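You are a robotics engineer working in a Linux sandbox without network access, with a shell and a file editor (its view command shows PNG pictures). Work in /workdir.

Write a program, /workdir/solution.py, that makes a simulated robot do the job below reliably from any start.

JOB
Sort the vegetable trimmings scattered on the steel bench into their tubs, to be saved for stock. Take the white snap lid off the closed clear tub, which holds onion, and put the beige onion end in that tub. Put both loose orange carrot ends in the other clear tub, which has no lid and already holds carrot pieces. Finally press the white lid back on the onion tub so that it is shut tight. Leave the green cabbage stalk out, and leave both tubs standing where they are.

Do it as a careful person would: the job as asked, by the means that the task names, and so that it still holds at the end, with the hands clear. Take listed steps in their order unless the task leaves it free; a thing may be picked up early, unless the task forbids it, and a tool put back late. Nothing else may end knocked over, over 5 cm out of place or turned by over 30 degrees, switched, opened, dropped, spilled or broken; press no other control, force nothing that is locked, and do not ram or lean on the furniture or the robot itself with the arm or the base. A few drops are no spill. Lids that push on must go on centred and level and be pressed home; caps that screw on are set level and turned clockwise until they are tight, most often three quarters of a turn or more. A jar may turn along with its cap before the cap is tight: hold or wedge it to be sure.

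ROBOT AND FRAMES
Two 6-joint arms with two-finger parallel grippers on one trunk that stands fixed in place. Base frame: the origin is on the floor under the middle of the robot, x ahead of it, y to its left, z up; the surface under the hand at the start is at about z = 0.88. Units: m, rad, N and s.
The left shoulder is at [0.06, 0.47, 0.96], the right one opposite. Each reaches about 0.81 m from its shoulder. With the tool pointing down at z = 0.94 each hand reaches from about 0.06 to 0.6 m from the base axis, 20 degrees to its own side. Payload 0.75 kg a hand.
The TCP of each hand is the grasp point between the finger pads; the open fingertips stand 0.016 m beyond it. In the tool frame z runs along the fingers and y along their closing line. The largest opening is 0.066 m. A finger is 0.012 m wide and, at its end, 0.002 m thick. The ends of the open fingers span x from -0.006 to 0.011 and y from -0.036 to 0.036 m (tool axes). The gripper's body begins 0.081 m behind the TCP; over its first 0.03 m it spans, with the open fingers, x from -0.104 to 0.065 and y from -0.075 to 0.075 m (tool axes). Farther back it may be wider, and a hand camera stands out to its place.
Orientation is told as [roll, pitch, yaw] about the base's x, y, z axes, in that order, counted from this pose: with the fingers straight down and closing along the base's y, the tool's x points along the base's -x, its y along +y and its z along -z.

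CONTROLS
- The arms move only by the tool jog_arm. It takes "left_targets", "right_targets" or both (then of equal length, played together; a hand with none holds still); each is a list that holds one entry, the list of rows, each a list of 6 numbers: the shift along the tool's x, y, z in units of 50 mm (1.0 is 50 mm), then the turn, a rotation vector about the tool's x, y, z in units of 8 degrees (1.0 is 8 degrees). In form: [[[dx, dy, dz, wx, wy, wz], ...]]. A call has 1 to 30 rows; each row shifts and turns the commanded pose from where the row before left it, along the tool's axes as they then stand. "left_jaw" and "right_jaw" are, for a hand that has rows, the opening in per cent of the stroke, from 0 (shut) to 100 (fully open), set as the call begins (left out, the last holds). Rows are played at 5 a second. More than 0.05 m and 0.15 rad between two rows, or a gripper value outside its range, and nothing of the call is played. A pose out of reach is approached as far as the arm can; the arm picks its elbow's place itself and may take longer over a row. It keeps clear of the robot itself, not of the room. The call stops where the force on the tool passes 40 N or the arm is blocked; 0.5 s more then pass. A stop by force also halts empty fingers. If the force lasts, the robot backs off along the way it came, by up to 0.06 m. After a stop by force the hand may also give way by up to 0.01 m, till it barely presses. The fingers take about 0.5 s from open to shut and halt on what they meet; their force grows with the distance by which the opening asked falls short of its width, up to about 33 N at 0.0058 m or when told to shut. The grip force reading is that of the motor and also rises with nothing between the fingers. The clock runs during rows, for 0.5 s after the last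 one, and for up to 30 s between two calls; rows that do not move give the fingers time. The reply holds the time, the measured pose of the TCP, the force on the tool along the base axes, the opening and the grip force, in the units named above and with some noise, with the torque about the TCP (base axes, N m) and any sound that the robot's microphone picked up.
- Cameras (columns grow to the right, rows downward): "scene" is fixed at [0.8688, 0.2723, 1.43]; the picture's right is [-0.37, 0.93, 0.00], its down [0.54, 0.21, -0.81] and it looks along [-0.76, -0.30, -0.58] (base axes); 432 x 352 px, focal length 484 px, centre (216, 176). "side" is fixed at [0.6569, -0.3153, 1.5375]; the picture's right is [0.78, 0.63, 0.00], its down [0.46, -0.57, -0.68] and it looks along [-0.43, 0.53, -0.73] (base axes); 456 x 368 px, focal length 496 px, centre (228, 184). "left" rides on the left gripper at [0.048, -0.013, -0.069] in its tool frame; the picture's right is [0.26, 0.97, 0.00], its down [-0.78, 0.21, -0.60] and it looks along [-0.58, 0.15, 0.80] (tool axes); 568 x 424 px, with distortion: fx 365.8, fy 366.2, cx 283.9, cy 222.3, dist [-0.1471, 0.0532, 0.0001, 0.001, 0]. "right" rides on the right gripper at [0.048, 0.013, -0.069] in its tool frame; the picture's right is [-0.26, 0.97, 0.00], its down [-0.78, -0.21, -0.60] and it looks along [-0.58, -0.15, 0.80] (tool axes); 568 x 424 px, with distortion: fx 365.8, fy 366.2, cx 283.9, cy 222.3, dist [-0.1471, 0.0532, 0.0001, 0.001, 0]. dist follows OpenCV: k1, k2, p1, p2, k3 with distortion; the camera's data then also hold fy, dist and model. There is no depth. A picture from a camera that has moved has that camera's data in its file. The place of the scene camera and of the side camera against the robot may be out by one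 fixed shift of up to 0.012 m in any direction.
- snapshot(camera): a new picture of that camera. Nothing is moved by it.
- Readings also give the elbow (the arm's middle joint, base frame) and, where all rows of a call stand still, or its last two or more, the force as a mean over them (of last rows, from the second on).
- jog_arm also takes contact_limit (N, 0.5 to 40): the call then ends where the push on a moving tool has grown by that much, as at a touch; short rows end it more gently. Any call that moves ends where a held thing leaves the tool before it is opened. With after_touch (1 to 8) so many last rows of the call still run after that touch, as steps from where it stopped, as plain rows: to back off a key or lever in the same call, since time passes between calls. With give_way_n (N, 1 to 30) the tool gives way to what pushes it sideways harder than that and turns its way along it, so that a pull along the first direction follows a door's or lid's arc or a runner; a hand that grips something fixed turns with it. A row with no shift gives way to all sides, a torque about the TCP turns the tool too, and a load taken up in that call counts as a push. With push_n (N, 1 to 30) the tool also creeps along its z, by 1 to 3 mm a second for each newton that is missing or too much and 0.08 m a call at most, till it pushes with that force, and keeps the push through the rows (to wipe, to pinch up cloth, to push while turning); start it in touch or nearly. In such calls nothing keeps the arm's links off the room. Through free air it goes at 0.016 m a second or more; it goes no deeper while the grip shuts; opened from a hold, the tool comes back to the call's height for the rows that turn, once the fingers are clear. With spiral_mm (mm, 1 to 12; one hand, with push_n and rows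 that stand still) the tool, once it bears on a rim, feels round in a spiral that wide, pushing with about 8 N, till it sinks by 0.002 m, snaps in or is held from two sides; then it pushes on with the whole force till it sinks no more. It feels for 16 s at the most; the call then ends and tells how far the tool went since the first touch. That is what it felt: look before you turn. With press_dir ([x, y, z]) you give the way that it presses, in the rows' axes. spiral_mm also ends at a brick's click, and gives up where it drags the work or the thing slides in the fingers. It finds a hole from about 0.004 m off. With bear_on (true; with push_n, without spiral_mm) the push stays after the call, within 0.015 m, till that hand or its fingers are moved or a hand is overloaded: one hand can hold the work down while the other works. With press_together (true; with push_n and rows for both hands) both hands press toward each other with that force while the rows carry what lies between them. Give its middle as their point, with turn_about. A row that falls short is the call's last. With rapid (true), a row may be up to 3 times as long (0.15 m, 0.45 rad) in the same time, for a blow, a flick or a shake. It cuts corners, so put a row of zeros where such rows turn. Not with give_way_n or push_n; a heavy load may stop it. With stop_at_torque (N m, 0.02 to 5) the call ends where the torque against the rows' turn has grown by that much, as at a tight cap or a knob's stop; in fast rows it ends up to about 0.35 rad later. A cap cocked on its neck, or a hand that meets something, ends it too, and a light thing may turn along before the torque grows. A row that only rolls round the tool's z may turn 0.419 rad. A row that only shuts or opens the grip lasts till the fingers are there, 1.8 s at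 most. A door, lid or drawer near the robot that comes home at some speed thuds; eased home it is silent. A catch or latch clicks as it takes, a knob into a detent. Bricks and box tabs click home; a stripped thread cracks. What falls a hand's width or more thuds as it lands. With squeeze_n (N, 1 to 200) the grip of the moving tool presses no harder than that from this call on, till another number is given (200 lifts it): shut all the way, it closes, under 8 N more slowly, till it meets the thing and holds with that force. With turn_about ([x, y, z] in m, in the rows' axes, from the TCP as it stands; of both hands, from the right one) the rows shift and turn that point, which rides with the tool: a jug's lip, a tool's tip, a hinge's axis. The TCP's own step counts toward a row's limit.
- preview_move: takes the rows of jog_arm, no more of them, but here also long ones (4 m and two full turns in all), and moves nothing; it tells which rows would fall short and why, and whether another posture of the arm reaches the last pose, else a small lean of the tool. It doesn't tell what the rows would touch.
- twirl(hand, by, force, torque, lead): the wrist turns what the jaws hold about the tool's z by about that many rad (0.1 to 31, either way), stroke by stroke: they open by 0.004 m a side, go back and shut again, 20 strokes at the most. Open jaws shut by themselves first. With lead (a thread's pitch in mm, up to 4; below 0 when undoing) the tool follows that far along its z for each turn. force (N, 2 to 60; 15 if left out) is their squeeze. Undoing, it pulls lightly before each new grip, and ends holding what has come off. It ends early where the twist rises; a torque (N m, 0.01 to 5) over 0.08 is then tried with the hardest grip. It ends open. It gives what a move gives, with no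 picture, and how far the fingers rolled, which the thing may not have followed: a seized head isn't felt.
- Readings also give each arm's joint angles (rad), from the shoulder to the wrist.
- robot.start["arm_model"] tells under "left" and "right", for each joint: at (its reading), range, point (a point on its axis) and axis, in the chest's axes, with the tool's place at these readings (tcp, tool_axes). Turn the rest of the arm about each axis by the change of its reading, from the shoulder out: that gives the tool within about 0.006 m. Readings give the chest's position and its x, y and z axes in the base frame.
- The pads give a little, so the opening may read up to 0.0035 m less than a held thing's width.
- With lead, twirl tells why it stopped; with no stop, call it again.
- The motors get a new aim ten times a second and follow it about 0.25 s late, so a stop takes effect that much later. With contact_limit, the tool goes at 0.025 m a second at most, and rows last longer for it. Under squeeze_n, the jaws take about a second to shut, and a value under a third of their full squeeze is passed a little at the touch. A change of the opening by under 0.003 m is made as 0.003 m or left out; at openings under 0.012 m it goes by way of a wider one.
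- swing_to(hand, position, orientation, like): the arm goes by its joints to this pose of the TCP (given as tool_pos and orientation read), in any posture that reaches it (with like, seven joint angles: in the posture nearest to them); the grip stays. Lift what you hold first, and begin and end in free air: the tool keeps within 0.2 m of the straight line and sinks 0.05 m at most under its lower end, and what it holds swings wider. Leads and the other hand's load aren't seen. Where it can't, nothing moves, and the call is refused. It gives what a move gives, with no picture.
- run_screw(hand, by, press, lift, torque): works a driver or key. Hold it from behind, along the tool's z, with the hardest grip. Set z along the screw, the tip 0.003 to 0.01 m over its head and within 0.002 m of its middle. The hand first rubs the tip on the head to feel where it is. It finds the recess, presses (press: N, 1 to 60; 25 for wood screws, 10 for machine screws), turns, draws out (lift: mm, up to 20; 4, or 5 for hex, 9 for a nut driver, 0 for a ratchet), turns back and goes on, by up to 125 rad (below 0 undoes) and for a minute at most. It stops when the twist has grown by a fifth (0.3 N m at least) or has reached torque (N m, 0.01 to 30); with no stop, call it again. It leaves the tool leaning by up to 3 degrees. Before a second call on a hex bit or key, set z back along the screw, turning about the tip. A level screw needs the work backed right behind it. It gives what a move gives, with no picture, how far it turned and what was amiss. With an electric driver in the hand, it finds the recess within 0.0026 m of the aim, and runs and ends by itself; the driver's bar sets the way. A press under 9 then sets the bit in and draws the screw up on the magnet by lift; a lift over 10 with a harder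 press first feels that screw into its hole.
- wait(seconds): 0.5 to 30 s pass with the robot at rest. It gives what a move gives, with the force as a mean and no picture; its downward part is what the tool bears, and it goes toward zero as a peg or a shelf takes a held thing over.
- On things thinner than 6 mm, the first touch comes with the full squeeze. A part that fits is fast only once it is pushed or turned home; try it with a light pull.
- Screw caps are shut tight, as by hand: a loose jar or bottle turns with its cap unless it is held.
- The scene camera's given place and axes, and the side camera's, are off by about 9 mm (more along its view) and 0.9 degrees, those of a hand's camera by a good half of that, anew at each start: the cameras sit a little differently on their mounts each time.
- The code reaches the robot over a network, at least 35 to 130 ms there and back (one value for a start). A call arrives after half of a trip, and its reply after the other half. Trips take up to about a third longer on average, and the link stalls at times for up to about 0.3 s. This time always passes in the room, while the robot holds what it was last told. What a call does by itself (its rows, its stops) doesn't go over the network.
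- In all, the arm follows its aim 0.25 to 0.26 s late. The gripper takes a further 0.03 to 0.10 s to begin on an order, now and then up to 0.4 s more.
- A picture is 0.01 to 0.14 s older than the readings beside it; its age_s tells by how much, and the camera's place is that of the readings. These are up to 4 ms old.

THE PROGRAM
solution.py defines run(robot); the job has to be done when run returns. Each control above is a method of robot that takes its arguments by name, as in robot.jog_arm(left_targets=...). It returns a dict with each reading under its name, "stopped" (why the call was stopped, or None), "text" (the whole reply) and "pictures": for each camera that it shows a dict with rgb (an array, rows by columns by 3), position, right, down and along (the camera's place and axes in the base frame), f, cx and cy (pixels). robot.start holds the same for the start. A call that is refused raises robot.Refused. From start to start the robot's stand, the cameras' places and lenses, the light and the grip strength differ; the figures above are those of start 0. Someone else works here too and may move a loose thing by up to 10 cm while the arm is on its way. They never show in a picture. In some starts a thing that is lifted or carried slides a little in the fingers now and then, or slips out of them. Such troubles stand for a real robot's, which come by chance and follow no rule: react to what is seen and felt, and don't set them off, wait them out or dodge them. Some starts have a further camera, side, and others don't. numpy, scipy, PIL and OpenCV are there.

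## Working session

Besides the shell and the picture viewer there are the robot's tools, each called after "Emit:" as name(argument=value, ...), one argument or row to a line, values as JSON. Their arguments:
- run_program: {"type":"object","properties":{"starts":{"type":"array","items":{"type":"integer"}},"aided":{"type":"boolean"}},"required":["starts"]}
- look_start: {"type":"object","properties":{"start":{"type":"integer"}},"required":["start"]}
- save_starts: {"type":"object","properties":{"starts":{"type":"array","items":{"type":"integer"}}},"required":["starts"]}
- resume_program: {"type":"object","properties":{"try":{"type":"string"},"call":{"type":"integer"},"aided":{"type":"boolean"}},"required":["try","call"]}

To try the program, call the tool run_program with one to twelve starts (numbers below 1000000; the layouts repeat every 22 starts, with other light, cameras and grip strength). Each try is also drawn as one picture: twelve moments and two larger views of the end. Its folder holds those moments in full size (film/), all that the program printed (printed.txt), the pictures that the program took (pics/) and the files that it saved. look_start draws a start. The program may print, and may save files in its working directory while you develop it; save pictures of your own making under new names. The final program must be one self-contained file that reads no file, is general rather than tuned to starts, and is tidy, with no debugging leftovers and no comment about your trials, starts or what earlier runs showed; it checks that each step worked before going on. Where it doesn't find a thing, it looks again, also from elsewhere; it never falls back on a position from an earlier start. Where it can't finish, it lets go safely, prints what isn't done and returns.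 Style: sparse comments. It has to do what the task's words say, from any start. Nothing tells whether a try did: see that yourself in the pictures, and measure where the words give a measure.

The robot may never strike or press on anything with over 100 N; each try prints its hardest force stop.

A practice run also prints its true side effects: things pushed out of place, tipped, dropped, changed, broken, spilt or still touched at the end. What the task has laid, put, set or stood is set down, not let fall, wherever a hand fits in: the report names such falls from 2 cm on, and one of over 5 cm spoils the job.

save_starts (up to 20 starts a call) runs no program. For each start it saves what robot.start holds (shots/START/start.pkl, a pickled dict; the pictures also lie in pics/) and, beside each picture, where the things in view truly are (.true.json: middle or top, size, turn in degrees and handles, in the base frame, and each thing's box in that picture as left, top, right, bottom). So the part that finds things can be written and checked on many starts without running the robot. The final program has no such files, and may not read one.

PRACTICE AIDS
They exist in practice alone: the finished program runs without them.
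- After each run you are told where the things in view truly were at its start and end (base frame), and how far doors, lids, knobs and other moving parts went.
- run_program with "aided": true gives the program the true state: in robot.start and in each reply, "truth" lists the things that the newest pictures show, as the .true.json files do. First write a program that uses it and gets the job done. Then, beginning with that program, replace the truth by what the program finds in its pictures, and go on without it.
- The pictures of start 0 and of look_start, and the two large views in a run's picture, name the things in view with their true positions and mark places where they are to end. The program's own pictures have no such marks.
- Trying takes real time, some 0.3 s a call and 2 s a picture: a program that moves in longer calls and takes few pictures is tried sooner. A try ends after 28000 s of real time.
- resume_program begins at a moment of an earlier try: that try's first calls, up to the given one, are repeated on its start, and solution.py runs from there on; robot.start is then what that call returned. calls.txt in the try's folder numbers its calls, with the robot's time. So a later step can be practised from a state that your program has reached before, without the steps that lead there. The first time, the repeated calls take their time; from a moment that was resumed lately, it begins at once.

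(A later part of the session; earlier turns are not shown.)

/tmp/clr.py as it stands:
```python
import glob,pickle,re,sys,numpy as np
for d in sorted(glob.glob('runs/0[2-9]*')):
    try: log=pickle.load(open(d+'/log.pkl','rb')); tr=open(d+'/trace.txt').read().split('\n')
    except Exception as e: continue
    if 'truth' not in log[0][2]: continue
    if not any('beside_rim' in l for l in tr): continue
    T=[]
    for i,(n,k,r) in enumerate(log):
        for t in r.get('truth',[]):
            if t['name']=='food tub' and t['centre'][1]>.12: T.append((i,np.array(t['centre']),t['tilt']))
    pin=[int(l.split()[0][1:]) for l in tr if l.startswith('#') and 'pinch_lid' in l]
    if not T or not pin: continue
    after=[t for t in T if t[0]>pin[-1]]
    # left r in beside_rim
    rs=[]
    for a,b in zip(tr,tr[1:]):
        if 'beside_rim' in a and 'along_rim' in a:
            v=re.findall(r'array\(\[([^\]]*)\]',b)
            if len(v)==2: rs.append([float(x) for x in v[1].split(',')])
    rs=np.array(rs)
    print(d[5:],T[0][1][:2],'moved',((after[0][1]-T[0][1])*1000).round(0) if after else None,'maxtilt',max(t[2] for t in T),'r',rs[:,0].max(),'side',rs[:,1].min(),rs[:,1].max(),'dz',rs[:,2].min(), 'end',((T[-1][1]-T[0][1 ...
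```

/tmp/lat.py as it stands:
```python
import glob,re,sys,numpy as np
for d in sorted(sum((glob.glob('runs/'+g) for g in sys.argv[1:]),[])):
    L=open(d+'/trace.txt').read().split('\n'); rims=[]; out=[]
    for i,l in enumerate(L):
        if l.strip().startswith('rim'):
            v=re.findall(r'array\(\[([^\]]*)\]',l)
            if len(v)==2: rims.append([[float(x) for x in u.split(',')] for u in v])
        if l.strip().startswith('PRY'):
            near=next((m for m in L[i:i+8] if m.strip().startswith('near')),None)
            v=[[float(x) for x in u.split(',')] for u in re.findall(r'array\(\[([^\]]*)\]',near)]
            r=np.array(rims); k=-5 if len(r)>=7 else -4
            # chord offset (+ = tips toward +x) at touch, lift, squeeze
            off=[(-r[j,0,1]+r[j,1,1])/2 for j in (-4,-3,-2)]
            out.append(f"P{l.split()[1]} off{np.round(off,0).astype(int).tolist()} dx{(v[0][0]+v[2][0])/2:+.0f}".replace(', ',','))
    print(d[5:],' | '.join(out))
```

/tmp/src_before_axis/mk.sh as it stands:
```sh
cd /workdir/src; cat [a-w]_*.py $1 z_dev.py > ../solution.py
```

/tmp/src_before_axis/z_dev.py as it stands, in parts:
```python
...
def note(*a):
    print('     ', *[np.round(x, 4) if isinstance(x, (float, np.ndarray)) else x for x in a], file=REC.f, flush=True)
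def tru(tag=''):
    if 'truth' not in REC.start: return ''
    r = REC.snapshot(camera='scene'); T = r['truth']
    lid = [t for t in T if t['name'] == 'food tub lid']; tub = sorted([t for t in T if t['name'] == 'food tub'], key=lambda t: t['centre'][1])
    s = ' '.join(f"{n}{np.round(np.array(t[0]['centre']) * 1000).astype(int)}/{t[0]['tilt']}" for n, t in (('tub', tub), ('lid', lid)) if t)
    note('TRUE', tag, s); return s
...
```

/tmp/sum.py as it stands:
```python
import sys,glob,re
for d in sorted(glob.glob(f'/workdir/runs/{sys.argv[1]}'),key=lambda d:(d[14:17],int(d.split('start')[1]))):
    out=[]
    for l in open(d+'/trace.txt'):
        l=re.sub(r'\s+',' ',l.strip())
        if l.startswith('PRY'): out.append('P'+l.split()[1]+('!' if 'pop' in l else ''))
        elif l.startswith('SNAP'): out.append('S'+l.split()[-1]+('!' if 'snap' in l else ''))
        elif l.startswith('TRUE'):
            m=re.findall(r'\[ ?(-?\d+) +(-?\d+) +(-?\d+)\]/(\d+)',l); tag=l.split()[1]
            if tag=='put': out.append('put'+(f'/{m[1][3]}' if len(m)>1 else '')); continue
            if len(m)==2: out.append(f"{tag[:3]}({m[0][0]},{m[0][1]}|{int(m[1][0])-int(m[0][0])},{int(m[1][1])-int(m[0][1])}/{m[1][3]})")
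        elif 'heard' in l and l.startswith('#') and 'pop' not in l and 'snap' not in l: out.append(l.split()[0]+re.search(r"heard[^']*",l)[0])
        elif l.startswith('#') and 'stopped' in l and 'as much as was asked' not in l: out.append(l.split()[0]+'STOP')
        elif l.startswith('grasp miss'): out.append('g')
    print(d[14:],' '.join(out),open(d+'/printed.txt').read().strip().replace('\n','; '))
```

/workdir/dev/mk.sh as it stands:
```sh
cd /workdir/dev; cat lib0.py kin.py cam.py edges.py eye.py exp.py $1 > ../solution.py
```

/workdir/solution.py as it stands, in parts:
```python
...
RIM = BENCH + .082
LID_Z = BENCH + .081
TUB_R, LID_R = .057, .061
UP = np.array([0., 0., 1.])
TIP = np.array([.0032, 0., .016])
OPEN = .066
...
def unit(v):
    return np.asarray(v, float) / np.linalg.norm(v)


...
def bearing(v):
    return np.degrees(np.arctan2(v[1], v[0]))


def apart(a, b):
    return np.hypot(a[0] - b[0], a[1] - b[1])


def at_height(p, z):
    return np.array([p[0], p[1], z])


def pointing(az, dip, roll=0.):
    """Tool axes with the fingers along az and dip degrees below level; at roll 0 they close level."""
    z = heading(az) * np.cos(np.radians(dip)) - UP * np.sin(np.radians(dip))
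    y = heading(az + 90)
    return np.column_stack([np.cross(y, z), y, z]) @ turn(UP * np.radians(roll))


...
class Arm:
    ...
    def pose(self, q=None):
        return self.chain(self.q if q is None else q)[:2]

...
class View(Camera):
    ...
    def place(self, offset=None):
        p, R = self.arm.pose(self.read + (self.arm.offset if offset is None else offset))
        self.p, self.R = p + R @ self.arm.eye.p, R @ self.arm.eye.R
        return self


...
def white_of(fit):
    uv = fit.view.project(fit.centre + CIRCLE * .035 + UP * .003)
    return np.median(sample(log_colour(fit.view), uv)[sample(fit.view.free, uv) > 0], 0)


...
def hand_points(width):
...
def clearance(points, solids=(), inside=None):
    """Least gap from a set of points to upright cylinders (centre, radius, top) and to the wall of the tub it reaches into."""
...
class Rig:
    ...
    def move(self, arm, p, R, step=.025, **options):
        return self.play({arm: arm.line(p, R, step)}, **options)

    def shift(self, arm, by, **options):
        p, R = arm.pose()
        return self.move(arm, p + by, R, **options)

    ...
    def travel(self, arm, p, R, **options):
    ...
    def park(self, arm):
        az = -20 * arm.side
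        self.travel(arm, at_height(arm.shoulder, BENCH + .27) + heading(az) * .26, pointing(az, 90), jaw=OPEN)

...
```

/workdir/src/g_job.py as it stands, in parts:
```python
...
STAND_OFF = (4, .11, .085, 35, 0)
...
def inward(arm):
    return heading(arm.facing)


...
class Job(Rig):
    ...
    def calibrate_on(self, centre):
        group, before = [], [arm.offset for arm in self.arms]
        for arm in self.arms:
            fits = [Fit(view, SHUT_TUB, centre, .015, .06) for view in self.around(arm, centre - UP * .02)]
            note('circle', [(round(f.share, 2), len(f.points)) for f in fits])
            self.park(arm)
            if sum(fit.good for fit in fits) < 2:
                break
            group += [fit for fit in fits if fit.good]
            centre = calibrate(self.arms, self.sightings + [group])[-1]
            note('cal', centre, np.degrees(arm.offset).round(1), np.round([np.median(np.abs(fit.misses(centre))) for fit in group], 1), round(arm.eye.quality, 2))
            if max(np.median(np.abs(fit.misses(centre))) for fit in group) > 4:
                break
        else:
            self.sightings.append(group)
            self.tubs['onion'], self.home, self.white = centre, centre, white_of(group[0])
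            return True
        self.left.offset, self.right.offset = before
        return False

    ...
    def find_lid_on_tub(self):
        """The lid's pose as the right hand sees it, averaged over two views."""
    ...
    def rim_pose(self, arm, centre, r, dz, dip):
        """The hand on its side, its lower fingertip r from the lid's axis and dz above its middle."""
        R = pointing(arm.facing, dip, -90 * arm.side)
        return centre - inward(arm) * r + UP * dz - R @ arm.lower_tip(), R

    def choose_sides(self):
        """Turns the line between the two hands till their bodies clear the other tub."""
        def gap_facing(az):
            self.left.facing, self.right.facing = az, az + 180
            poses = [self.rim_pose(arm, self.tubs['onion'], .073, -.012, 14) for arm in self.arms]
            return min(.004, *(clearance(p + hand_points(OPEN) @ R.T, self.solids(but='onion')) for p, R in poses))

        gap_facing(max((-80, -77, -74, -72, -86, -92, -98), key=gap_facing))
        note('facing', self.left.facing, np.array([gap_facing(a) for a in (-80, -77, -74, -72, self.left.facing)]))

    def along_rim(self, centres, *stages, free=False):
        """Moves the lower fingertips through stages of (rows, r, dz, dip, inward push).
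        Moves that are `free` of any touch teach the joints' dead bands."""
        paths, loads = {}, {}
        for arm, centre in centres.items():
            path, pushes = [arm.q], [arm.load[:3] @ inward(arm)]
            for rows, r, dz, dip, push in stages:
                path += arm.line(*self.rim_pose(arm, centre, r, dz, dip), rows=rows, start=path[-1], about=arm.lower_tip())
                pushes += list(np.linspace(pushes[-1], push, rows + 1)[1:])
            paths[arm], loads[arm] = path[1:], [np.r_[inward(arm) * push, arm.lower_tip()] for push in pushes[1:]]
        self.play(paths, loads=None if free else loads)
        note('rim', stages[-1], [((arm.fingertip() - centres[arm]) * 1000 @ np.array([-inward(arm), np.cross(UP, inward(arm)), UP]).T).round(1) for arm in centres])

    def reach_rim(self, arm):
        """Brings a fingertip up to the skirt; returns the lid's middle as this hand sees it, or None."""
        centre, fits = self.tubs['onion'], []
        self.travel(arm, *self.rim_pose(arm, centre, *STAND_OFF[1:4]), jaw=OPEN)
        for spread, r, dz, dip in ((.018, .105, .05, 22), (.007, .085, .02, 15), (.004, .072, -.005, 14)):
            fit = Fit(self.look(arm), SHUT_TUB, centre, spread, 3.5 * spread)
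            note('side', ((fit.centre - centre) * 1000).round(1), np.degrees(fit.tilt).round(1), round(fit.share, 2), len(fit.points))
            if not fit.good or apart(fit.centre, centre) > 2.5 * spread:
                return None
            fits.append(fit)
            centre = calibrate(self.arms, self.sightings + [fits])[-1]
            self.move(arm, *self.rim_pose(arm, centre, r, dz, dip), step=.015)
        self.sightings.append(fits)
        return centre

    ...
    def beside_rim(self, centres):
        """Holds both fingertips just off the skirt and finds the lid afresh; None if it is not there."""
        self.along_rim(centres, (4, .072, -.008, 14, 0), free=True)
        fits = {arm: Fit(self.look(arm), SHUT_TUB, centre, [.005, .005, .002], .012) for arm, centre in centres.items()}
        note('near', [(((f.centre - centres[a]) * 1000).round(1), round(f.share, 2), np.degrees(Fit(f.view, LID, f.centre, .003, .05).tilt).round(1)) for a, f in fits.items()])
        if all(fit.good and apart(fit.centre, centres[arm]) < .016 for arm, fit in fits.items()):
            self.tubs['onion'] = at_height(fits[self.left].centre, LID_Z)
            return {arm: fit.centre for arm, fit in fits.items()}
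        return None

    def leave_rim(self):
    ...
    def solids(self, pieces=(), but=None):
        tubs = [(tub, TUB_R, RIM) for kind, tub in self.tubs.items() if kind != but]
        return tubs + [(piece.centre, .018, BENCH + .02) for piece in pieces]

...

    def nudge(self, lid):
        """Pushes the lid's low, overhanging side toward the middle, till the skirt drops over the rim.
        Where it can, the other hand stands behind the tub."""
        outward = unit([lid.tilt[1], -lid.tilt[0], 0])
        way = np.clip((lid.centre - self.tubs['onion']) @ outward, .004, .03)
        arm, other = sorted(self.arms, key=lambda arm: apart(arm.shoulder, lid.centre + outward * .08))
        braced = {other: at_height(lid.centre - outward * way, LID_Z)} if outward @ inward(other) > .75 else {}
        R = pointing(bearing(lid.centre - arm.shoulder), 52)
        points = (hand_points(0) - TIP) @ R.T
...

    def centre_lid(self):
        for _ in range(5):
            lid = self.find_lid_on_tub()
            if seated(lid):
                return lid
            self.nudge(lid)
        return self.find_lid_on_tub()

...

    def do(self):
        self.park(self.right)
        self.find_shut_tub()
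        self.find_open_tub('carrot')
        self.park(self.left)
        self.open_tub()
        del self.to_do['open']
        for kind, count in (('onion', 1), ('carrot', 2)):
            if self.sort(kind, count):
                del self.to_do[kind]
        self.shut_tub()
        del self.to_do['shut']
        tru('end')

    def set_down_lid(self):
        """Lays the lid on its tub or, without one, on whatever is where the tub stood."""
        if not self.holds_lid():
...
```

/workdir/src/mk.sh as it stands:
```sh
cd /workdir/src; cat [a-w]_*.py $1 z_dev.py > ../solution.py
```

```bash
cd /workdir; python3 - <<'E'
s=open('src/g_job.py').read()
def rep(a,b):
    global s
    assert s.count(a)==1,(s.count(a),a); s=s.replace(a,b)
a=s.index('    def choose_sides'); b=s.index('    def along_rim')
s=s[:a]+'''    def choose_sides(self):
        """Turns the line between the two hands if their bodies would come down on the other tub."""
        def gap_facing(az):
            self.left.facing, self.right.facing = az, az + 180
            poses = [self.rim_pose(arm, self.tubs['onion'], .064, -.012, 14) for arm in self.arms]
            return min(-.002, *(clearance(p + hand_points(OPEN) @ R.T, self.solids(but='onion')) for p, R in poses))

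        gap_facing(max((-79, -72, -86, -101, -65), key=gap_facing))
        note('facing', self.left.facing)

'''+s[b:]
rep("((.018, .105, .05, 22), (.007, .085, .02, 15), (.004, .072, -.005, 14))","((.018, .105, .055, 22), (.007, .085, .035, 15), (.004, .072, -.005, 32))")
rep('''                return None
        return self.beside_rim(centres)
''','''                return None
        # Close to the wall, the grippers' bodies have room to sink between the tubs.
        self.along_rim(centres, (3, .064, -.009, 32, 0), (5, .064, -.009, 14, 0))
        return self.beside_rim(centres)
''')
rep('''        if all(fit.good and apart(fit.centre, centres[arm]) < .016 for arm, fit in fits.items()):
            self.tubs['onion'] = at_height(fits[self.left].centre, LID_Z)
            return {arm: fit.centre for arm, fit in fits.items()}
        return None
''','''        shifts = [fit.centre - centres[arm] for arm, fit in fits.items()]
        if not all(fit.good and fit.share > .7 for fit in fits.values()) or apart(*shifts) > .009 or np.abs(shifts).max() > .016:
            return None
        self.tubs['onion'] = at_height(fits[self.left].centre, LID_Z)
        if self.home is None:
            self.home = self.tubs['onion']
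        return {arm: fit.centre for arm, fit in fits.items()}
''')
rep("self.tubs['onion'], self.home, self.white = centre, centre, white_of(group[0])","self.tubs['onion'], self.white = centre, white_of(group[0])")
a=s.index('    def nudge(self, lid)'); b=s.index('    def centre_lid')
s=s[:a]+'''    def push_edge(self, centre, outward, way, low, brace=False):
        """Pushes the lid's `outward` side in by `way`, with shut fingertips at height `low`.
        With `brace`, the other hand stands behind the tub where it can."""
        arm, other = sorted(self.arms, key=lambda arm: apart(arm.shoulder, centre + outward * .08))
        braced = {other: at_height(centre - outward * way, LID_Z)} if brace and outward @ inward(other) > .75 else {}
        R = pointing(bearing(centre - arm.shoulder), 52)
        points = (hand_points(0) - TIP) @ R.T
        lead = -(points[points[:, 2] < .012] @ outward).min()
        p = at_height(centre, low) + outward * (LID_R + lead) - R @ TIP
        if arm is self.left:
            self.park(other)
        self.travel(arm, p + outward * .026 + UP * .06, R, jaw=0)
        if braced:
            self.travel(other, *self.rim_pose(other, braced[other], *STAND_OFF[1:4]), jaw=OPEN)
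            for rows, r in ((6, .08), (3, .068), (3, .056)):
                self.along_rim(braced, (rows, r, -.018, 35, 0), free=True)
        self.move(arm, p + outward * .026, R, step=.012)
        self.move(arm, p + outward * .014, R, step=.004)
        self.move(arm, p - outward * (way + (.005 if braced else .003)), R, step=.003, touching=True)
        note('nudge', arm.name, bool(braced), outward, round(way * 1000), (arm.pose()[0] - p + outward * way) * 1000)
        self.shift(arm, outward * .012, step=.004, touching=True)
        self.shift(arm, UP * .07)
        if braced:
            self.along_rim(braced, (4, .08, -.012, 35, 0), STAND_OFF)
        tru('nudged')
        if braced or arm is self.left:
            self.park(self.left)

    def nudge(self, lid):
        """Pushes the lid's low, overhanging side toward the middle, till the skirt drops over the rim."""
        outward = unit([lid.tilt[1], -lid.tilt[0], 0])
        way = np.clip((lid.centre - self.tubs['onion']) @ outward, .004, .03)
        low = min(RIM - .007, lid.centre[2] - LID_R * np.linalg.norm(lid.tilt) - .003)
        self.push_edge(lid.centre, outward, way, low, brace=True)

'''+s[b:]
rep('''    def do(self):
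''','''    def slide_home(self):
        """Slides the shut tub back if the work on its lid has shifted it; True once it stands in its place."""
        for _ in range(4):
            tub, off = self.tubs['onion'], apart(self.tubs['onion'], self.home)
            if off < .02:
                return True
            outward, way = unit(tub - self.home), min(off, .035)
            self.push_edge(tub, outward, way, RIM - .007)
            self.tubs['onion'] = tub - outward * way
            self.find_lid_on_tub()
        return apart(self.tubs['onion'], self.home) < .02

    def do(self):
''')
rep('''        del self.to_do['shut']
''','''        del self.to_do['shut']
        self.to_do['slide'] = 'leave the onion tub where it stood'
        if self.slide_home():
            del self.to_do['slide']
''')
open('src/g_job.py','w').write(s)
open('src/x12.py','w').write('''_slide = Job.slide_home
def slide_home(self):
    real = self.home.copy()
    for off in ([-.05, -.015, 0], [0, 0, 0], [.035, .03, 0], [0, 0, 0]):
        self.home = real + off
        ok = _slide(self); note('SLID', off, ok, (self.tubs['onion'] - self.home) * 1000); tru('slid')
    return ok
Job.slide_home = slide_home
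''')
E
sh src/mk.sh x12.py; python3 -m py_compile solution.py && echo ok
```

```text
ok
```

Emit:
run_program(
  starts=[210,213,204,17],
  aided=true,
)

```text
start 210: the program ran to its end; ended at 482 s after 279 calls; force stops 0; side effects: none; picture: runs/048_start210/film.png
truly, at the start (base frame, m): food tub middle [0.45, -0.02, 0.921], turned 90.0 degrees; onion end middle [0.349, 0.059, 0.89], turned 90.0 degrees; carrot end middle [0.352, 0.153, 0.889], turned 91.0 degrees; food tub middle [0.45, 0.24, 0.921], turned 90.0 degrees; carrot end middle [0.455, 0.11, 0.888], turned 91.0 degrees; food tub lid middle [0.45, -0.02, 0.961], turned 90.0 degrees; ramekin middle [0.41, -0.16, 0.9], turned 90.0 degrees; peeled onion half middle [0.424, -0.02, 0.895], turned 90.0 degrees; peeled onion half middle [0.463, -0.043, 0.895], turned 90.0 degrees; old carrot piece middle [0.437, 0.238, 0.892], turned 101.0 degrees; peeled onion half middle [0.463, 0.002, 0.895], turned 90.0 degrees; old carrot piece middle [0.469, 0.246, 0.893], turned 101.0 degrees; cabbage stalk middle [0.371, 0.36, 0.89], turned 90.0 degrees; table spoon middle [0.623, 0.25, 0.885], turned -179.0 degrees; fork middle [0.627, 0.205, 0.885], turned 178.0 degrees
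truly, at the end (base frame, m): food tub middle [0.454, -0.022, 0.921], turned 90.0 degrees; onion end middle [0.46, -0.028, 0.909], turned 156.0 degrees; carrot end middle [0.464, 0.25, 0.918], turned 64.0 degrees; food tub middle [0.452, 0.24, 0.921], turned 90.0 degrees; carrot end middle [0.451, 0.262, 0.898], turned 109.0 degrees; cabbage stalk middle [0.371, 0.36, 0.89], turned 90.0 degrees; old carrot piece middle [0.438, 0.237, 0.892], turned 107.0 degrees; old carrot piece middle [0.469, 0.247, 0.893], turned 88.0 degrees; ramekin middle [0.41, -0.16, 0.9], turned 90.0 degrees; sponge middle [0.59, 0.44, 0.896]; table spoon middle [0.621, 0.34, 0.885], turned -177.0 degrees; table spoon middle [0.623, 0.25, 0.885], turned -179.0 degrees; fork middle [0.637, 0.295, 0.885], turned -177.0 degrees; food tub lid middle [0.454, -0.022, 0.961], turned 91.0 degrees; fork middle [0.627, 0.205, 0.885], turned 178.0 degrees; dinner plate middle [0.65, -0.26, 0.892], turned 90.0 degrees

start 213: the program ran to its end; ended at 438 s after 259 calls; force stops 0; side effects: none; picture: runs/048_start213/film.png
truly, at the start (base frame, m): food tub middle [0.45, -0.02, 0.921], turned 90.0 degrees; onion end middle [0.349, 0.059, 0.89], turned 90.0 degrees; carrot end middle [0.352, 0.153, 0.889], turned 91.0 degrees; food tub middle [0.45, 0.24, 0.921], turned 90.0 degrees; carrot end middle [0.455, 0.11, 0.888], turned 91.0 degrees; food tub lid middle [0.45, -0.02, 0.961], turned 90.0 degrees; ramekin middle [0.41, -0.16, 0.9], turned 90.0 degrees; peeled onion half middle [0.424, -0.02, 0.895], turned 90.0 degrees; old carrot piece middle [0.437, 0.238, 0.892], turned 101.0 degrees; peeled onion half middle [0.463, 0.002, 0.895], turned 90.0 degrees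; old carrot piece middle [0.469, 0.246, 0.893], turned 101.0 degrees; cabbage stalk middle [0.371, 0.36, 0.89], turned 90.0 degrees; table spoon middle [0.623, 0.25, 0.885], turned -179.0 degrees; fork middle [0.627, 0.205, 0.885], turned 178.0 degrees
truly, at the end (base frame, m): food tub middle [0.466, -0.018, 0.921], turned 95.0 degrees; onion end middle [0.467, -0.02, 0.911], turned 136.0 degrees; carrot end middle [0.457, 0.239, 0.911], turned 70.0 degrees; food tub middle [0.45, 0.24, 0.921], turned 90.0 degrees; carrot end middle [0.443, 0.269, 0.894], turned 167.0 degrees; cabbage stalk middle [0.371, 0.36, 0.89], turned 90.0 degrees; old carrot piece middle [0.435, 0.237, 0.892], turned 104.0 degrees; old carrot piece middle [0.469, 0.245, 0.893], turned 95.0 degrees; ramekin middle [0.41, -0.16, 0.9], turned 90.0 degrees; sponge middle [0.59, 0.44, 0.896]; table spoon middle [0.621, 0.34, 0.885], turned -177.0 degrees; table spoon middle [0.623, 0.25, 0.885], turned -179.0 degrees; fork middle [0.637, 0.295, 0.885], turned -177.0 degrees; fork middle [0.627, 0.205, 0.885], turned 178.0 degrees; food tub lid middle [0.466, -0.018, 0.961], turned 97.0 degrees

start 204: the program ran to its end; ended at 555 s after 311 calls; force stops 0; side effects: none; picture: runs/048_start204/film.png
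truly, at the start (base frame, m): food tub middle [0.45, -0.02, 0.921], turned 90.0 degrees; onion end middle [0.349, 0.059, 0.89], turned 90.0 degrees; carrot end middle [0.352, 0.153, 0.889], turned 91.0 degrees; food tub middle [0.45, 0.24, 0.921], turned 90.0 degrees; carrot end middle [0.455, 0.11, 0.888], turned 91.0 degrees; food tub lid middle [0.45, -0.02, 0.961], turned 90.0 degrees; ramekin middle [0.41, -0.16, 0.9], turned 90.0 degrees; peeled onion half middle [0.424, -0.02, 0.895], turned 90.0 degrees; old carrot piece middle [0.437, 0.238, 0.892], turned 101.0 degrees; peeled onion half middle [0.463, 0.002, 0.895], turned 90.0 degrees; old carrot piece middle [0.469, 0.246, 0.893], turned 101.0 degrees; cabbage stalk middle [0.371, 0.36, 0.89], turned 90.0 degrees; table spoon middle [0.623, 0.25, 0.885], turned -179.0 degrees; fork middle [0.627, 0.205, 0.885], turned 178.0 degrees
truly, at the end (base frame, m): food tub middle [0.454, -0.022, 0.921], turned 81.0 degrees; onion end middle [0.474, -0.03, 0.903], turned 147.0 degrees; carrot end middle [0.454, 0.219, 0.901], turned 90.0 degrees; food tub middle [0.45, 0.24, 0.921], turned 90.0 degrees; carrot end middle [0.46, 0.26, 0.895], turned 92.0 degrees; cabbage stalk middle [0.371, 0.36, 0.89], turned 90.0 degrees; old carrot piece middle [0.435, 0.237, 0.892], turned 103.0 degrees; old carrot piece middle [0.481, 0.245, 0.894], turned 87.0 degrees; ramekin middle [0.41, -0.16, 0.9], turned 90.0 degrees; sponge middle [0.59, 0.44, 0.896]; table spoon middle [0.621, 0.34, 0.885], turned -177.0 degrees; table spoon middle [0.623, 0.25, 0.885], turned -179.0 degrees; fork middle [0.637, 0.295, 0.885], turned -177.0 degrees; food tub lid middle [0.454, -0.022, 0.961], turned 68.0 degrees; fork middle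 [0.627, 0.205, 0.885], turned 178.0 degrees; wiping cloth middle [0.601, 0.6, 0.883], its own corners [[0.658, 0.56, 0.881], [0.659, 0.565, 0.883], [0.658, 0.567, 0.884], [0.656, 0.562, 0.887]], 27% lying open

start 17: the program ran to its end; ended at 441 s after 266 calls; force stops 0; side effects: none; picture: runs/048_start17/film.png
truly, at the start (base frame, m): food tub middle [0.4, 0.03, 0.921], turned 90.0 degrees; onion end middle [0.299, 0.109, 0.89], turned 90.0 degrees; carrot end middle [0.302, 0.203, 0.889], turned 91.0 degrees; food tub middle [0.4, 0.29, 0.921], turned 90.0 degrees; carrot end middle [0.405, 0.16, 0.888], turned 91.0 degrees; food tub lid middle [0.4, 0.03, 0.961], turned 90.0 degrees; old carrot piece middle [0.387, 0.288, 0.892], turned 101.0 degrees; old carrot piece middle [0.419, 0.296, 0.893], turned 101.0 degrees; peeled onion half middle [0.374, 0.03, 0.895], turned 90.0 degrees; peeled onion half middle [0.413, 0.052, 0.895], turned 90.0 degrees; cabbage stalk middle [0.321, 0.41, 0.89], turned 90.0 degrees; peeled onion half middle [0.413, 0.007, 0.895], turned 90.0 degrees; table spoon middle [0.573, 0.3, 0.885], turned -179.0 degrees; fork middle [0.577, 0.255, 0.885], turned 178.0 degrees; ramekin middle [0.36, -0.11, 0.9], turned 90.0 degrees; table spoon middle [0.571, 0.39, 0.885], turned -177.0 degrees
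truly, at the end (base frame, m): food tub middle [0.405, 0.029, 0.921], turned 94.0 degrees; onion end middle [0.405, 0.014, 0.911], turned 124.0 degrees; carrot end middle [0.405, 0.29, 0.913], turned 73.0 degrees; food tub middle [0.4, 0.291, 0.921], turned 90.0 degrees; carrot end middle [0.4, 0.323, 0.897], turned 164.0 degrees; cabbage stalk middle [0.321, 0.41, 0.89], turned 90.0 degrees; old carrot piece middle [0.387, 0.289, 0.892], turned 101.0 degrees; old carrot piece middle [0.415, 0.297, 0.893], turned 93.0 degrees; sponge middle [0.54, 0.49, 0.896]; table spoon middle [0.571, 0.39, 0.885], turned -177.0 degrees; table spoon middle [0.573, 0.3, 0.885], turned -179.0 degrees; ramekin middle [0.36, -0.11, 0.9], turned 90.0 degrees; fork middle [0.587, 0.345, 0.885], turned -177.0 degrees; fork middle [0.577, 0.255, 0.885], turned 178.0 degrees; food tub lid middle [0.405, 0.029, 0.961], turned 95.0 degrees; dinner plate middle [0.6, -0.21, 0.892], turned 90.0 degrees
```

```bash
cd /workdir; cp /tmp/final_b.py solution.py; python3 /tmp/sum.py '048*' | cut -c1-700; grep -h "facing\|SLID" runs/048*/trace.txt | cut -c1-100; python3 /tmp/clr.py | tail -4; python3 /tmp/lat.py '048*'; for d in runs/048*; do grep -A1 "along_rim<reach_both" $d/trace.txt | grep " rim" | sed 's/array//g; s/  */ /g' | cut -c1-120; done
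```

```text
048_start17 P10! pop(401,29|0,1/0) g put/12 g put/11 g put/11 tou(402,28|4,-13/11) ope(402,28|4,-14/5) dow(402,28|5,-14/7) out(402,28|5,-14/7) nud(402,29|-1,0/0) S18! nud(374,13|0,0/0) nud(356,13|0,0/0) sli(356,13|0,0/0) nud(392,25|0,0/0) sli(392,25|0,0/0) nud(421,47|0,0/0) sli(421,47|0,0/0) nud(405,29|0,0/0) sli(405,29|0,0/0) end(405,29|0,0/0) 
048_start204 P10! pop(460,-19|0,0/0) g put/20 g put/26 g put/29 tou(462,-21|6,-18/29) ope(462,-21|7,-21/25) dow(462,-21|9,-25/7) out(462,-21|9,-25/7) nud(462,-19|5,-3/6) nud(462,-19|3,-2/5) nud(462,-19|5,7/6) nud(460,-20|3,1/5) nud(460,-20|2,0/5) S12! nud(434,-32|0,0/0) nud(404,-33|0,0/0) sli(404,-33|0,0/0) nud(441,-22|0,0/0) sli(441,-22|0,0/0) nud(473,2|0,0/0) sli(473,2|0,0/0) nud(454,-22|0,0/0) sli(454,-22|0,0/0) end(454,-22|0,0/0) 
048_start210 P10! pop(454,-21|-1,0/0) g put/13 g put/12 g put/11 tou(455,-24|3,-14/11) ope(455,-24|3,-15/5) dow(455,-24|3,-16/6) out(455,-24|3,-16/6) nud(455,-23|-1,2/3) nud(457,-27|1,-1/0) S12! nud(429,-31|0,0/0) nud(406,-34|0,0/0) sli(406,-34|0,0/0) nud(439,-22|0,0/0) sli(439,-22|0,0/0) nud(470,-3|0,0/0) sli(470,-3|0,0/0) nud(454,-22|0,0/0) sli(454,-22|0,0/0) end(454,-22|0,0/0) 
048_start213 P10 P12! pop(450,-21|0,0/0) g put/14 g put/12 g put/12 tou(450,-22|1,-11/9) ope(450,-22|2,-12/3) dow(450,-22|2,-10/6) out(450,-22|2,-10/6) nud(450,-22|0,1/0) S18! nud(417,-30|0,0/0) sli(417,-30|0,0/0) nud(454,-20|0,0/0) sli(454,-20|0,0/0) nud(485,2|0,0/0) sli(485,2|0,0/0) nud(466,-18|0,0/0) sli(466,-18|0,0/0) end(466,-18|0,0/0) 
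      facing -79
      SLID [-0.05, -0.015, 0] True [ 3.9818 -1.2419  0.    ]
      SLID [0, 0, 0] True [-9.5691 -4.1672  0.    ]
      SLID [0.035, 0.03, 0] True [-15.1046 -11.5483   0.    ]
      SLID [0, 0, 0] True [3.796  0.1266 0.    ]
      facing -79
      SLID [-0.05, -0.015, 0] True [3.652  2.5359 0.    ]
      SLID [0, 0, 0] True [-10.2044  -1.1059   0.    ]
      SLID [0.035, 0.03, 0] True [-14.2516  -6.3247   0.    ]
      SLID [0, 0, 0] True [ 3.0605 -2.0964  0.    ]
      facing -79
      SLID [-0.05, -0.015, 0] True [5.3439 2.1379 0.    ]
      SLID [0, 0, 0] True [-11.6268  -1.5951   0.    ]
      SLID [0.035, 0.03, 0] True [-15.8561 -11.777    0.    ]
      SLID [0, 0, 0] True [ 3.7591 -0.9297  0.    ]
      facing -79
      SLID [-0.05, -0.015, 0] True [16.3627  4.845   0.    ]
      SLID [0, 0, 0] True [3.2067 0.4013 0.    ]
      SLID [0.035, 0.03, 0] True [-0.4403 -7.7623  0.    ]
      SLID [0, 0, 0] True [14.4849  1.5443  0.    ]
048_start17 [0.4  0.29] moved [0. 0. 0.] maxtilt 0 r 72.5 side -2.2 -1.4 dz -8.9 end [0. 1. 0.]
048_start204 [0.45 0.24] moved [0. 0. 0.] maxtilt 0 r 74.3 side 0.6 1.0 dz -9.8 end [0. 0. 0.]
048_start210 [0.45 0.24] moved [0. 0. 0.] maxtilt 0 r 73.5 side -1.6 -1.3 dz -13.2 end [2. 0. 0.]
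048_start213 [0.45 0.24] moved [0. 0. 0.] maxtilt 0 r 73.1 side -1.9 -0.8 dz -12.9 end [0. 0. 0.]
048_start17 P10 off[-1,-1,0] dx+1
048_start204 P10 off[0,-1,1] dx+9
048_start210 P10 off[0,0,-1] dx+3
048_start213 P10 off[0,0,1] dx-2 | P12 off[1,-1,-2] dx+1
 rim (5, 0.064, -0.009, 14, 0) [([66.9, 0.5, -9.7]), ([59.2, -1.4, -3.6])]
 rim (5, 0.064, -0.009, 14, 0) [([64.5, 3. , -9.7]), ([63.6, 0.5, -9.3])]
 rim (5, 0.064, -0.009, 14, 0) [([64.1, 2.6, -9.1]), ([ 63.7, -1.5, -10.5])]
 rim (5, 0.064, -0.009, 14, 0) [([64.5, 0.4, -8.1]), ([ 65.3, -1.2, -10.7])]
```

```bash
cd /workdir; cmp solution.py /tmp/final_b.py && echo same; for r in 048_start204 048_start210 046_start204 046_start207 048_start213; do echo == $r; python3 /tmp/tr.py $r 0 400 full | grep -E "^ +(lid |nudge|TRUE (out|nudged)|rim \(3,0.056,-0.018|SNAP|SLID)" | sed '/SNAP/q' | cut -c1-150; done
```

```text
same
== 048_start204
    TRUE out tub[462 -21 921]/0 lid[471 -46 965]/7
    lid [(([9.1,-25.8,3.3]),([7.5,2.5]),(1.0)),(([9.1,-25.2,2.9]),([7.3,2.4]),(0.98))]
    rim (3,0.056,-0.018,35,0) [([56.2,0.4,-18.7])]
    nudge right True [0.3161 -0.9487 0. ] 27 [2.6833 1.6009 1.0221]
    TRUE nudged tub[462 -19 921]/0 lid[467 -22 966]/6
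    lid [(([5.7,-1.2,3.5]),([3.1,4.8]),(0.93)),(([5.5,-1.2,4.6]),([3.4,5.4]),(0.94))]
    nudge right False [0.8409 -0.5412 0. ] 5 [-2.0892 0.7475 1.1281]
    TRUE nudged tub[462 -19 921]/0 lid[465 -21 966]/5
    lid [(([3.6,-0.5,4.6]),([3.4,4.4]),(0.89)),(([2.4,-0.7,4.8]),([3.2,4.6]),(0.98))]
    nudge right False [0.8041 -0.5945 0. ] 4 [-2.6571 2.248 0.2402]
    TRUE nudged tub[462 -19 921]/0 lid[467 -12 966]/6
    lid [(([6.1,8.1,5.2]),([-4.3,3.6]),(0.84)),(([5.1,7.7,5. ]),([-4. ,4.3]),(0.93))]
    nudge left False [0.6896 0.7242 0. ] 10 [-0.3683 -0.4744 -6.9321]
    TRUE nudged tub[460 -20 921]/0 lid[463 -19 966]/5
    lid [(([1.9,1.3,4.2]),([-2.5,4.6]),(0.86)),(([1.2,1.4,5.1]),([-2.5,5. ]),(0.92))]
    nudge left False [0.8871 0.4615 0. ] 4 [-3.6331 -1.2353 0.4124]
    TRUE nudged tub[460 -20 921]/0 lid[462 -20 966]/5
    lid [(([-0.1,-0.3,4.6]),([-2.5,4.2]),(0.84)),(([-0.9,0.5,5.4]),([-2.5,4.7]),(0.92))]
    SNAP heard: snap 12
== 048_start210
    TRUE out tub[455 -24 921]/0 lid[458 -40 965]/6
    lid [(([3.9,-16.3,2.9]),([6.3,0.6]),(0.95)),(([4.4,-16.1,2.9]),([5.9,0.9]),(0.83))]
    rim (3,0.056,-0.018,35,0) [([56.5,-0.9,-17.3])]
    nudge right True [0.1224 -0.9925 0. ] 17 [0.7909 3.3866 -0.6139]
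    TRUE nudged tub[455 -23 921]/0 lid[454 -21 965]/3
    lid [(([-0.2,2.1,2.8]),([-3.3,-1.8]),(0.86)),(([-0.5,2.1,2.8]),([-3.5,-1.4]),(0.79))]
    rim (3,0.056,-0.018,35,0) [([57.3,0.2,-18.1])]
    nudge left True [-0.4281 0.9038 0. ] 4 [1.9551 -4.775 -1.1335]
    TRUE nudged tub[457 -27 921]/0 lid[458 -28 962]/0
    lid [(([3.6,-3.8,0.1]),([-0.3,-0.4]),(0.9)),(([3.6,-4.5,0.5]),([-0.9,0.2]),(0.79))]
    SNAP heard: snap 12
== 046_start204
    TRUE out tub[461 -23 921]/0 lid[469 -47 965]/8
    lid [(([8.3,-24.3,3.5]),([7.8,2.4]),(0.98)),(([8.6,-24.1,3.2]),([7.4,2.3]),(0.98))]
    rim (3,0.056,-0.018,35,0) [([55.9,2. ,-17.5])]
    nudge right True [0.2967 -0.955 0. ] 26 [-1.2955 1.6209 0.6583]
    TRUE nudged tub[461 -22 921]/0 lid[463 -19 965]/4
    lid [(([3.5,2.4,4.3]),([-2.9,2.7]),(0.79)),(([3.2,2.1,3.6]),([-2.9,3.4]),(0.9))]
    nudge left False [0.7289 0.6846 0. ] 4 [-1.0626 -1.8312 -5.8679]
    TRUE nudged tub[459 -23 921]/0 lid[460 -22 964]/3
    lid [(([-0.8,-1.6,3.3]),([-2.1,1.3]),(0.9)),(([-0.5,-0.6,3.6]),([-2.1,1.5]),(0.92))]
    nudge left False [0.5524 0.8336 0. ] 4 [-0.7707 -1.6716 -1.4216]
    TRUE nudged tub[458 -27 921]/0 lid[457 -27 962]/0
    lid [(([-3. ,-6.4,1.3]),([0.4,0.2]),(0.9)),(([-2.8,-5.3,1.5]),([0.4,0.4]),(0.95))]
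    SNAP heard: snap 15
== 046_start207
    TRUE out tub[451 -26 921]/0 lid[453 -55 964]/7
    lid [(([3.6,-29.9,2.7]),([7.8,0.7]),(0.92)),(([3.2,-29.7,2.7]),([7.5,0. ]),(1.0))]
    rim (3,0.056,-0.018,35,0) [([55.8,-1.2,-18.7])]
    nudge right True [0.0511 -0.9987 0. ] 30 [0.7992 3.7962 -0.637 ]
    TRUE nudged tub[451 -26 921]/0 lid[452 -23 965]/4
    lid [(([1.5,1.5,4.5]),([-3.7,1.5]),(0.99)),(([1.9,1. ,4.4]),([-3.8,1.5]),(0.99))]
    rim (3,0.056,-0.018,35,0) [([55.7,1. ,-18.9])]
    nudge left True [0.3702 0.929 0. ] 4 [-0.4189 -4.3123 1.1744]
    TRUE nudged tub[449 -29 921]/0 lid[449 -29 962]/0
    lid [(([-2. ,-4.8,1.4]),([0. ,0.3]),(1.0)),(([-1.6,-5.1,1.6]),([0.1,0.2]),(1.0))]
    SNAP heard: snap 15
== 048_start213
    TRUE out tub[450 -22 921]/0 lid[452 -32 965]/6
    lid [(([2.4,-10.9,3.5]),([5.8,1.1]),(0.89)),(([1.9,-10.5,3.3]),([5.9,1. ]),(0.96))]
    rim (3,0.056,-0.018,35,0) [([55.4,0. ,-17.6])]
    nudge right True [0.1743 -0.9847 0. ] 11 [3.2491 3.0662 1.9358]
    TRUE nudged tub[450 -22 921]/0 lid[450 -21 962]/0
    lid [(([0.3,0.4,0.6]),([0. ,-0.1]),(0.9)),(([0.1,0.3,0.7]),([0.3,0. ]),(0.9))]
    SNAP heard: snap 18
```

```bash
cd /workdir && python3 src/mkfinal.py && python3 -m py_compile solution.py && cp solution.py /tmp/final_c.py && wc solution.py && ls src && cat src/mkfinal.py
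```

```text
 1188  7021 56756 solution.py
a_base.py
b_arm.py
c_cam.py
d_round.py
e_pieces.py
f_rig.py
g_job.py
mk.sh
mkfinal.py
x0.py
x1.py
x10.py
x11.py
x12.py
x2.py
x3.py
x4.py
x5.py
x6.py
x7.py
x8.py
x9.py
z_dev.py
import glob,re
s=''.join(open(f).read() for f in sorted(glob.glob('/workdir/src/[a-w]_*.py')))
s='\n'.join(l for l in s.split('\n') if not re.match(r'\s*(note|tru)\(',l)).rstrip()+'\n'
open('/workdir/solution.py','w').write(s)
```

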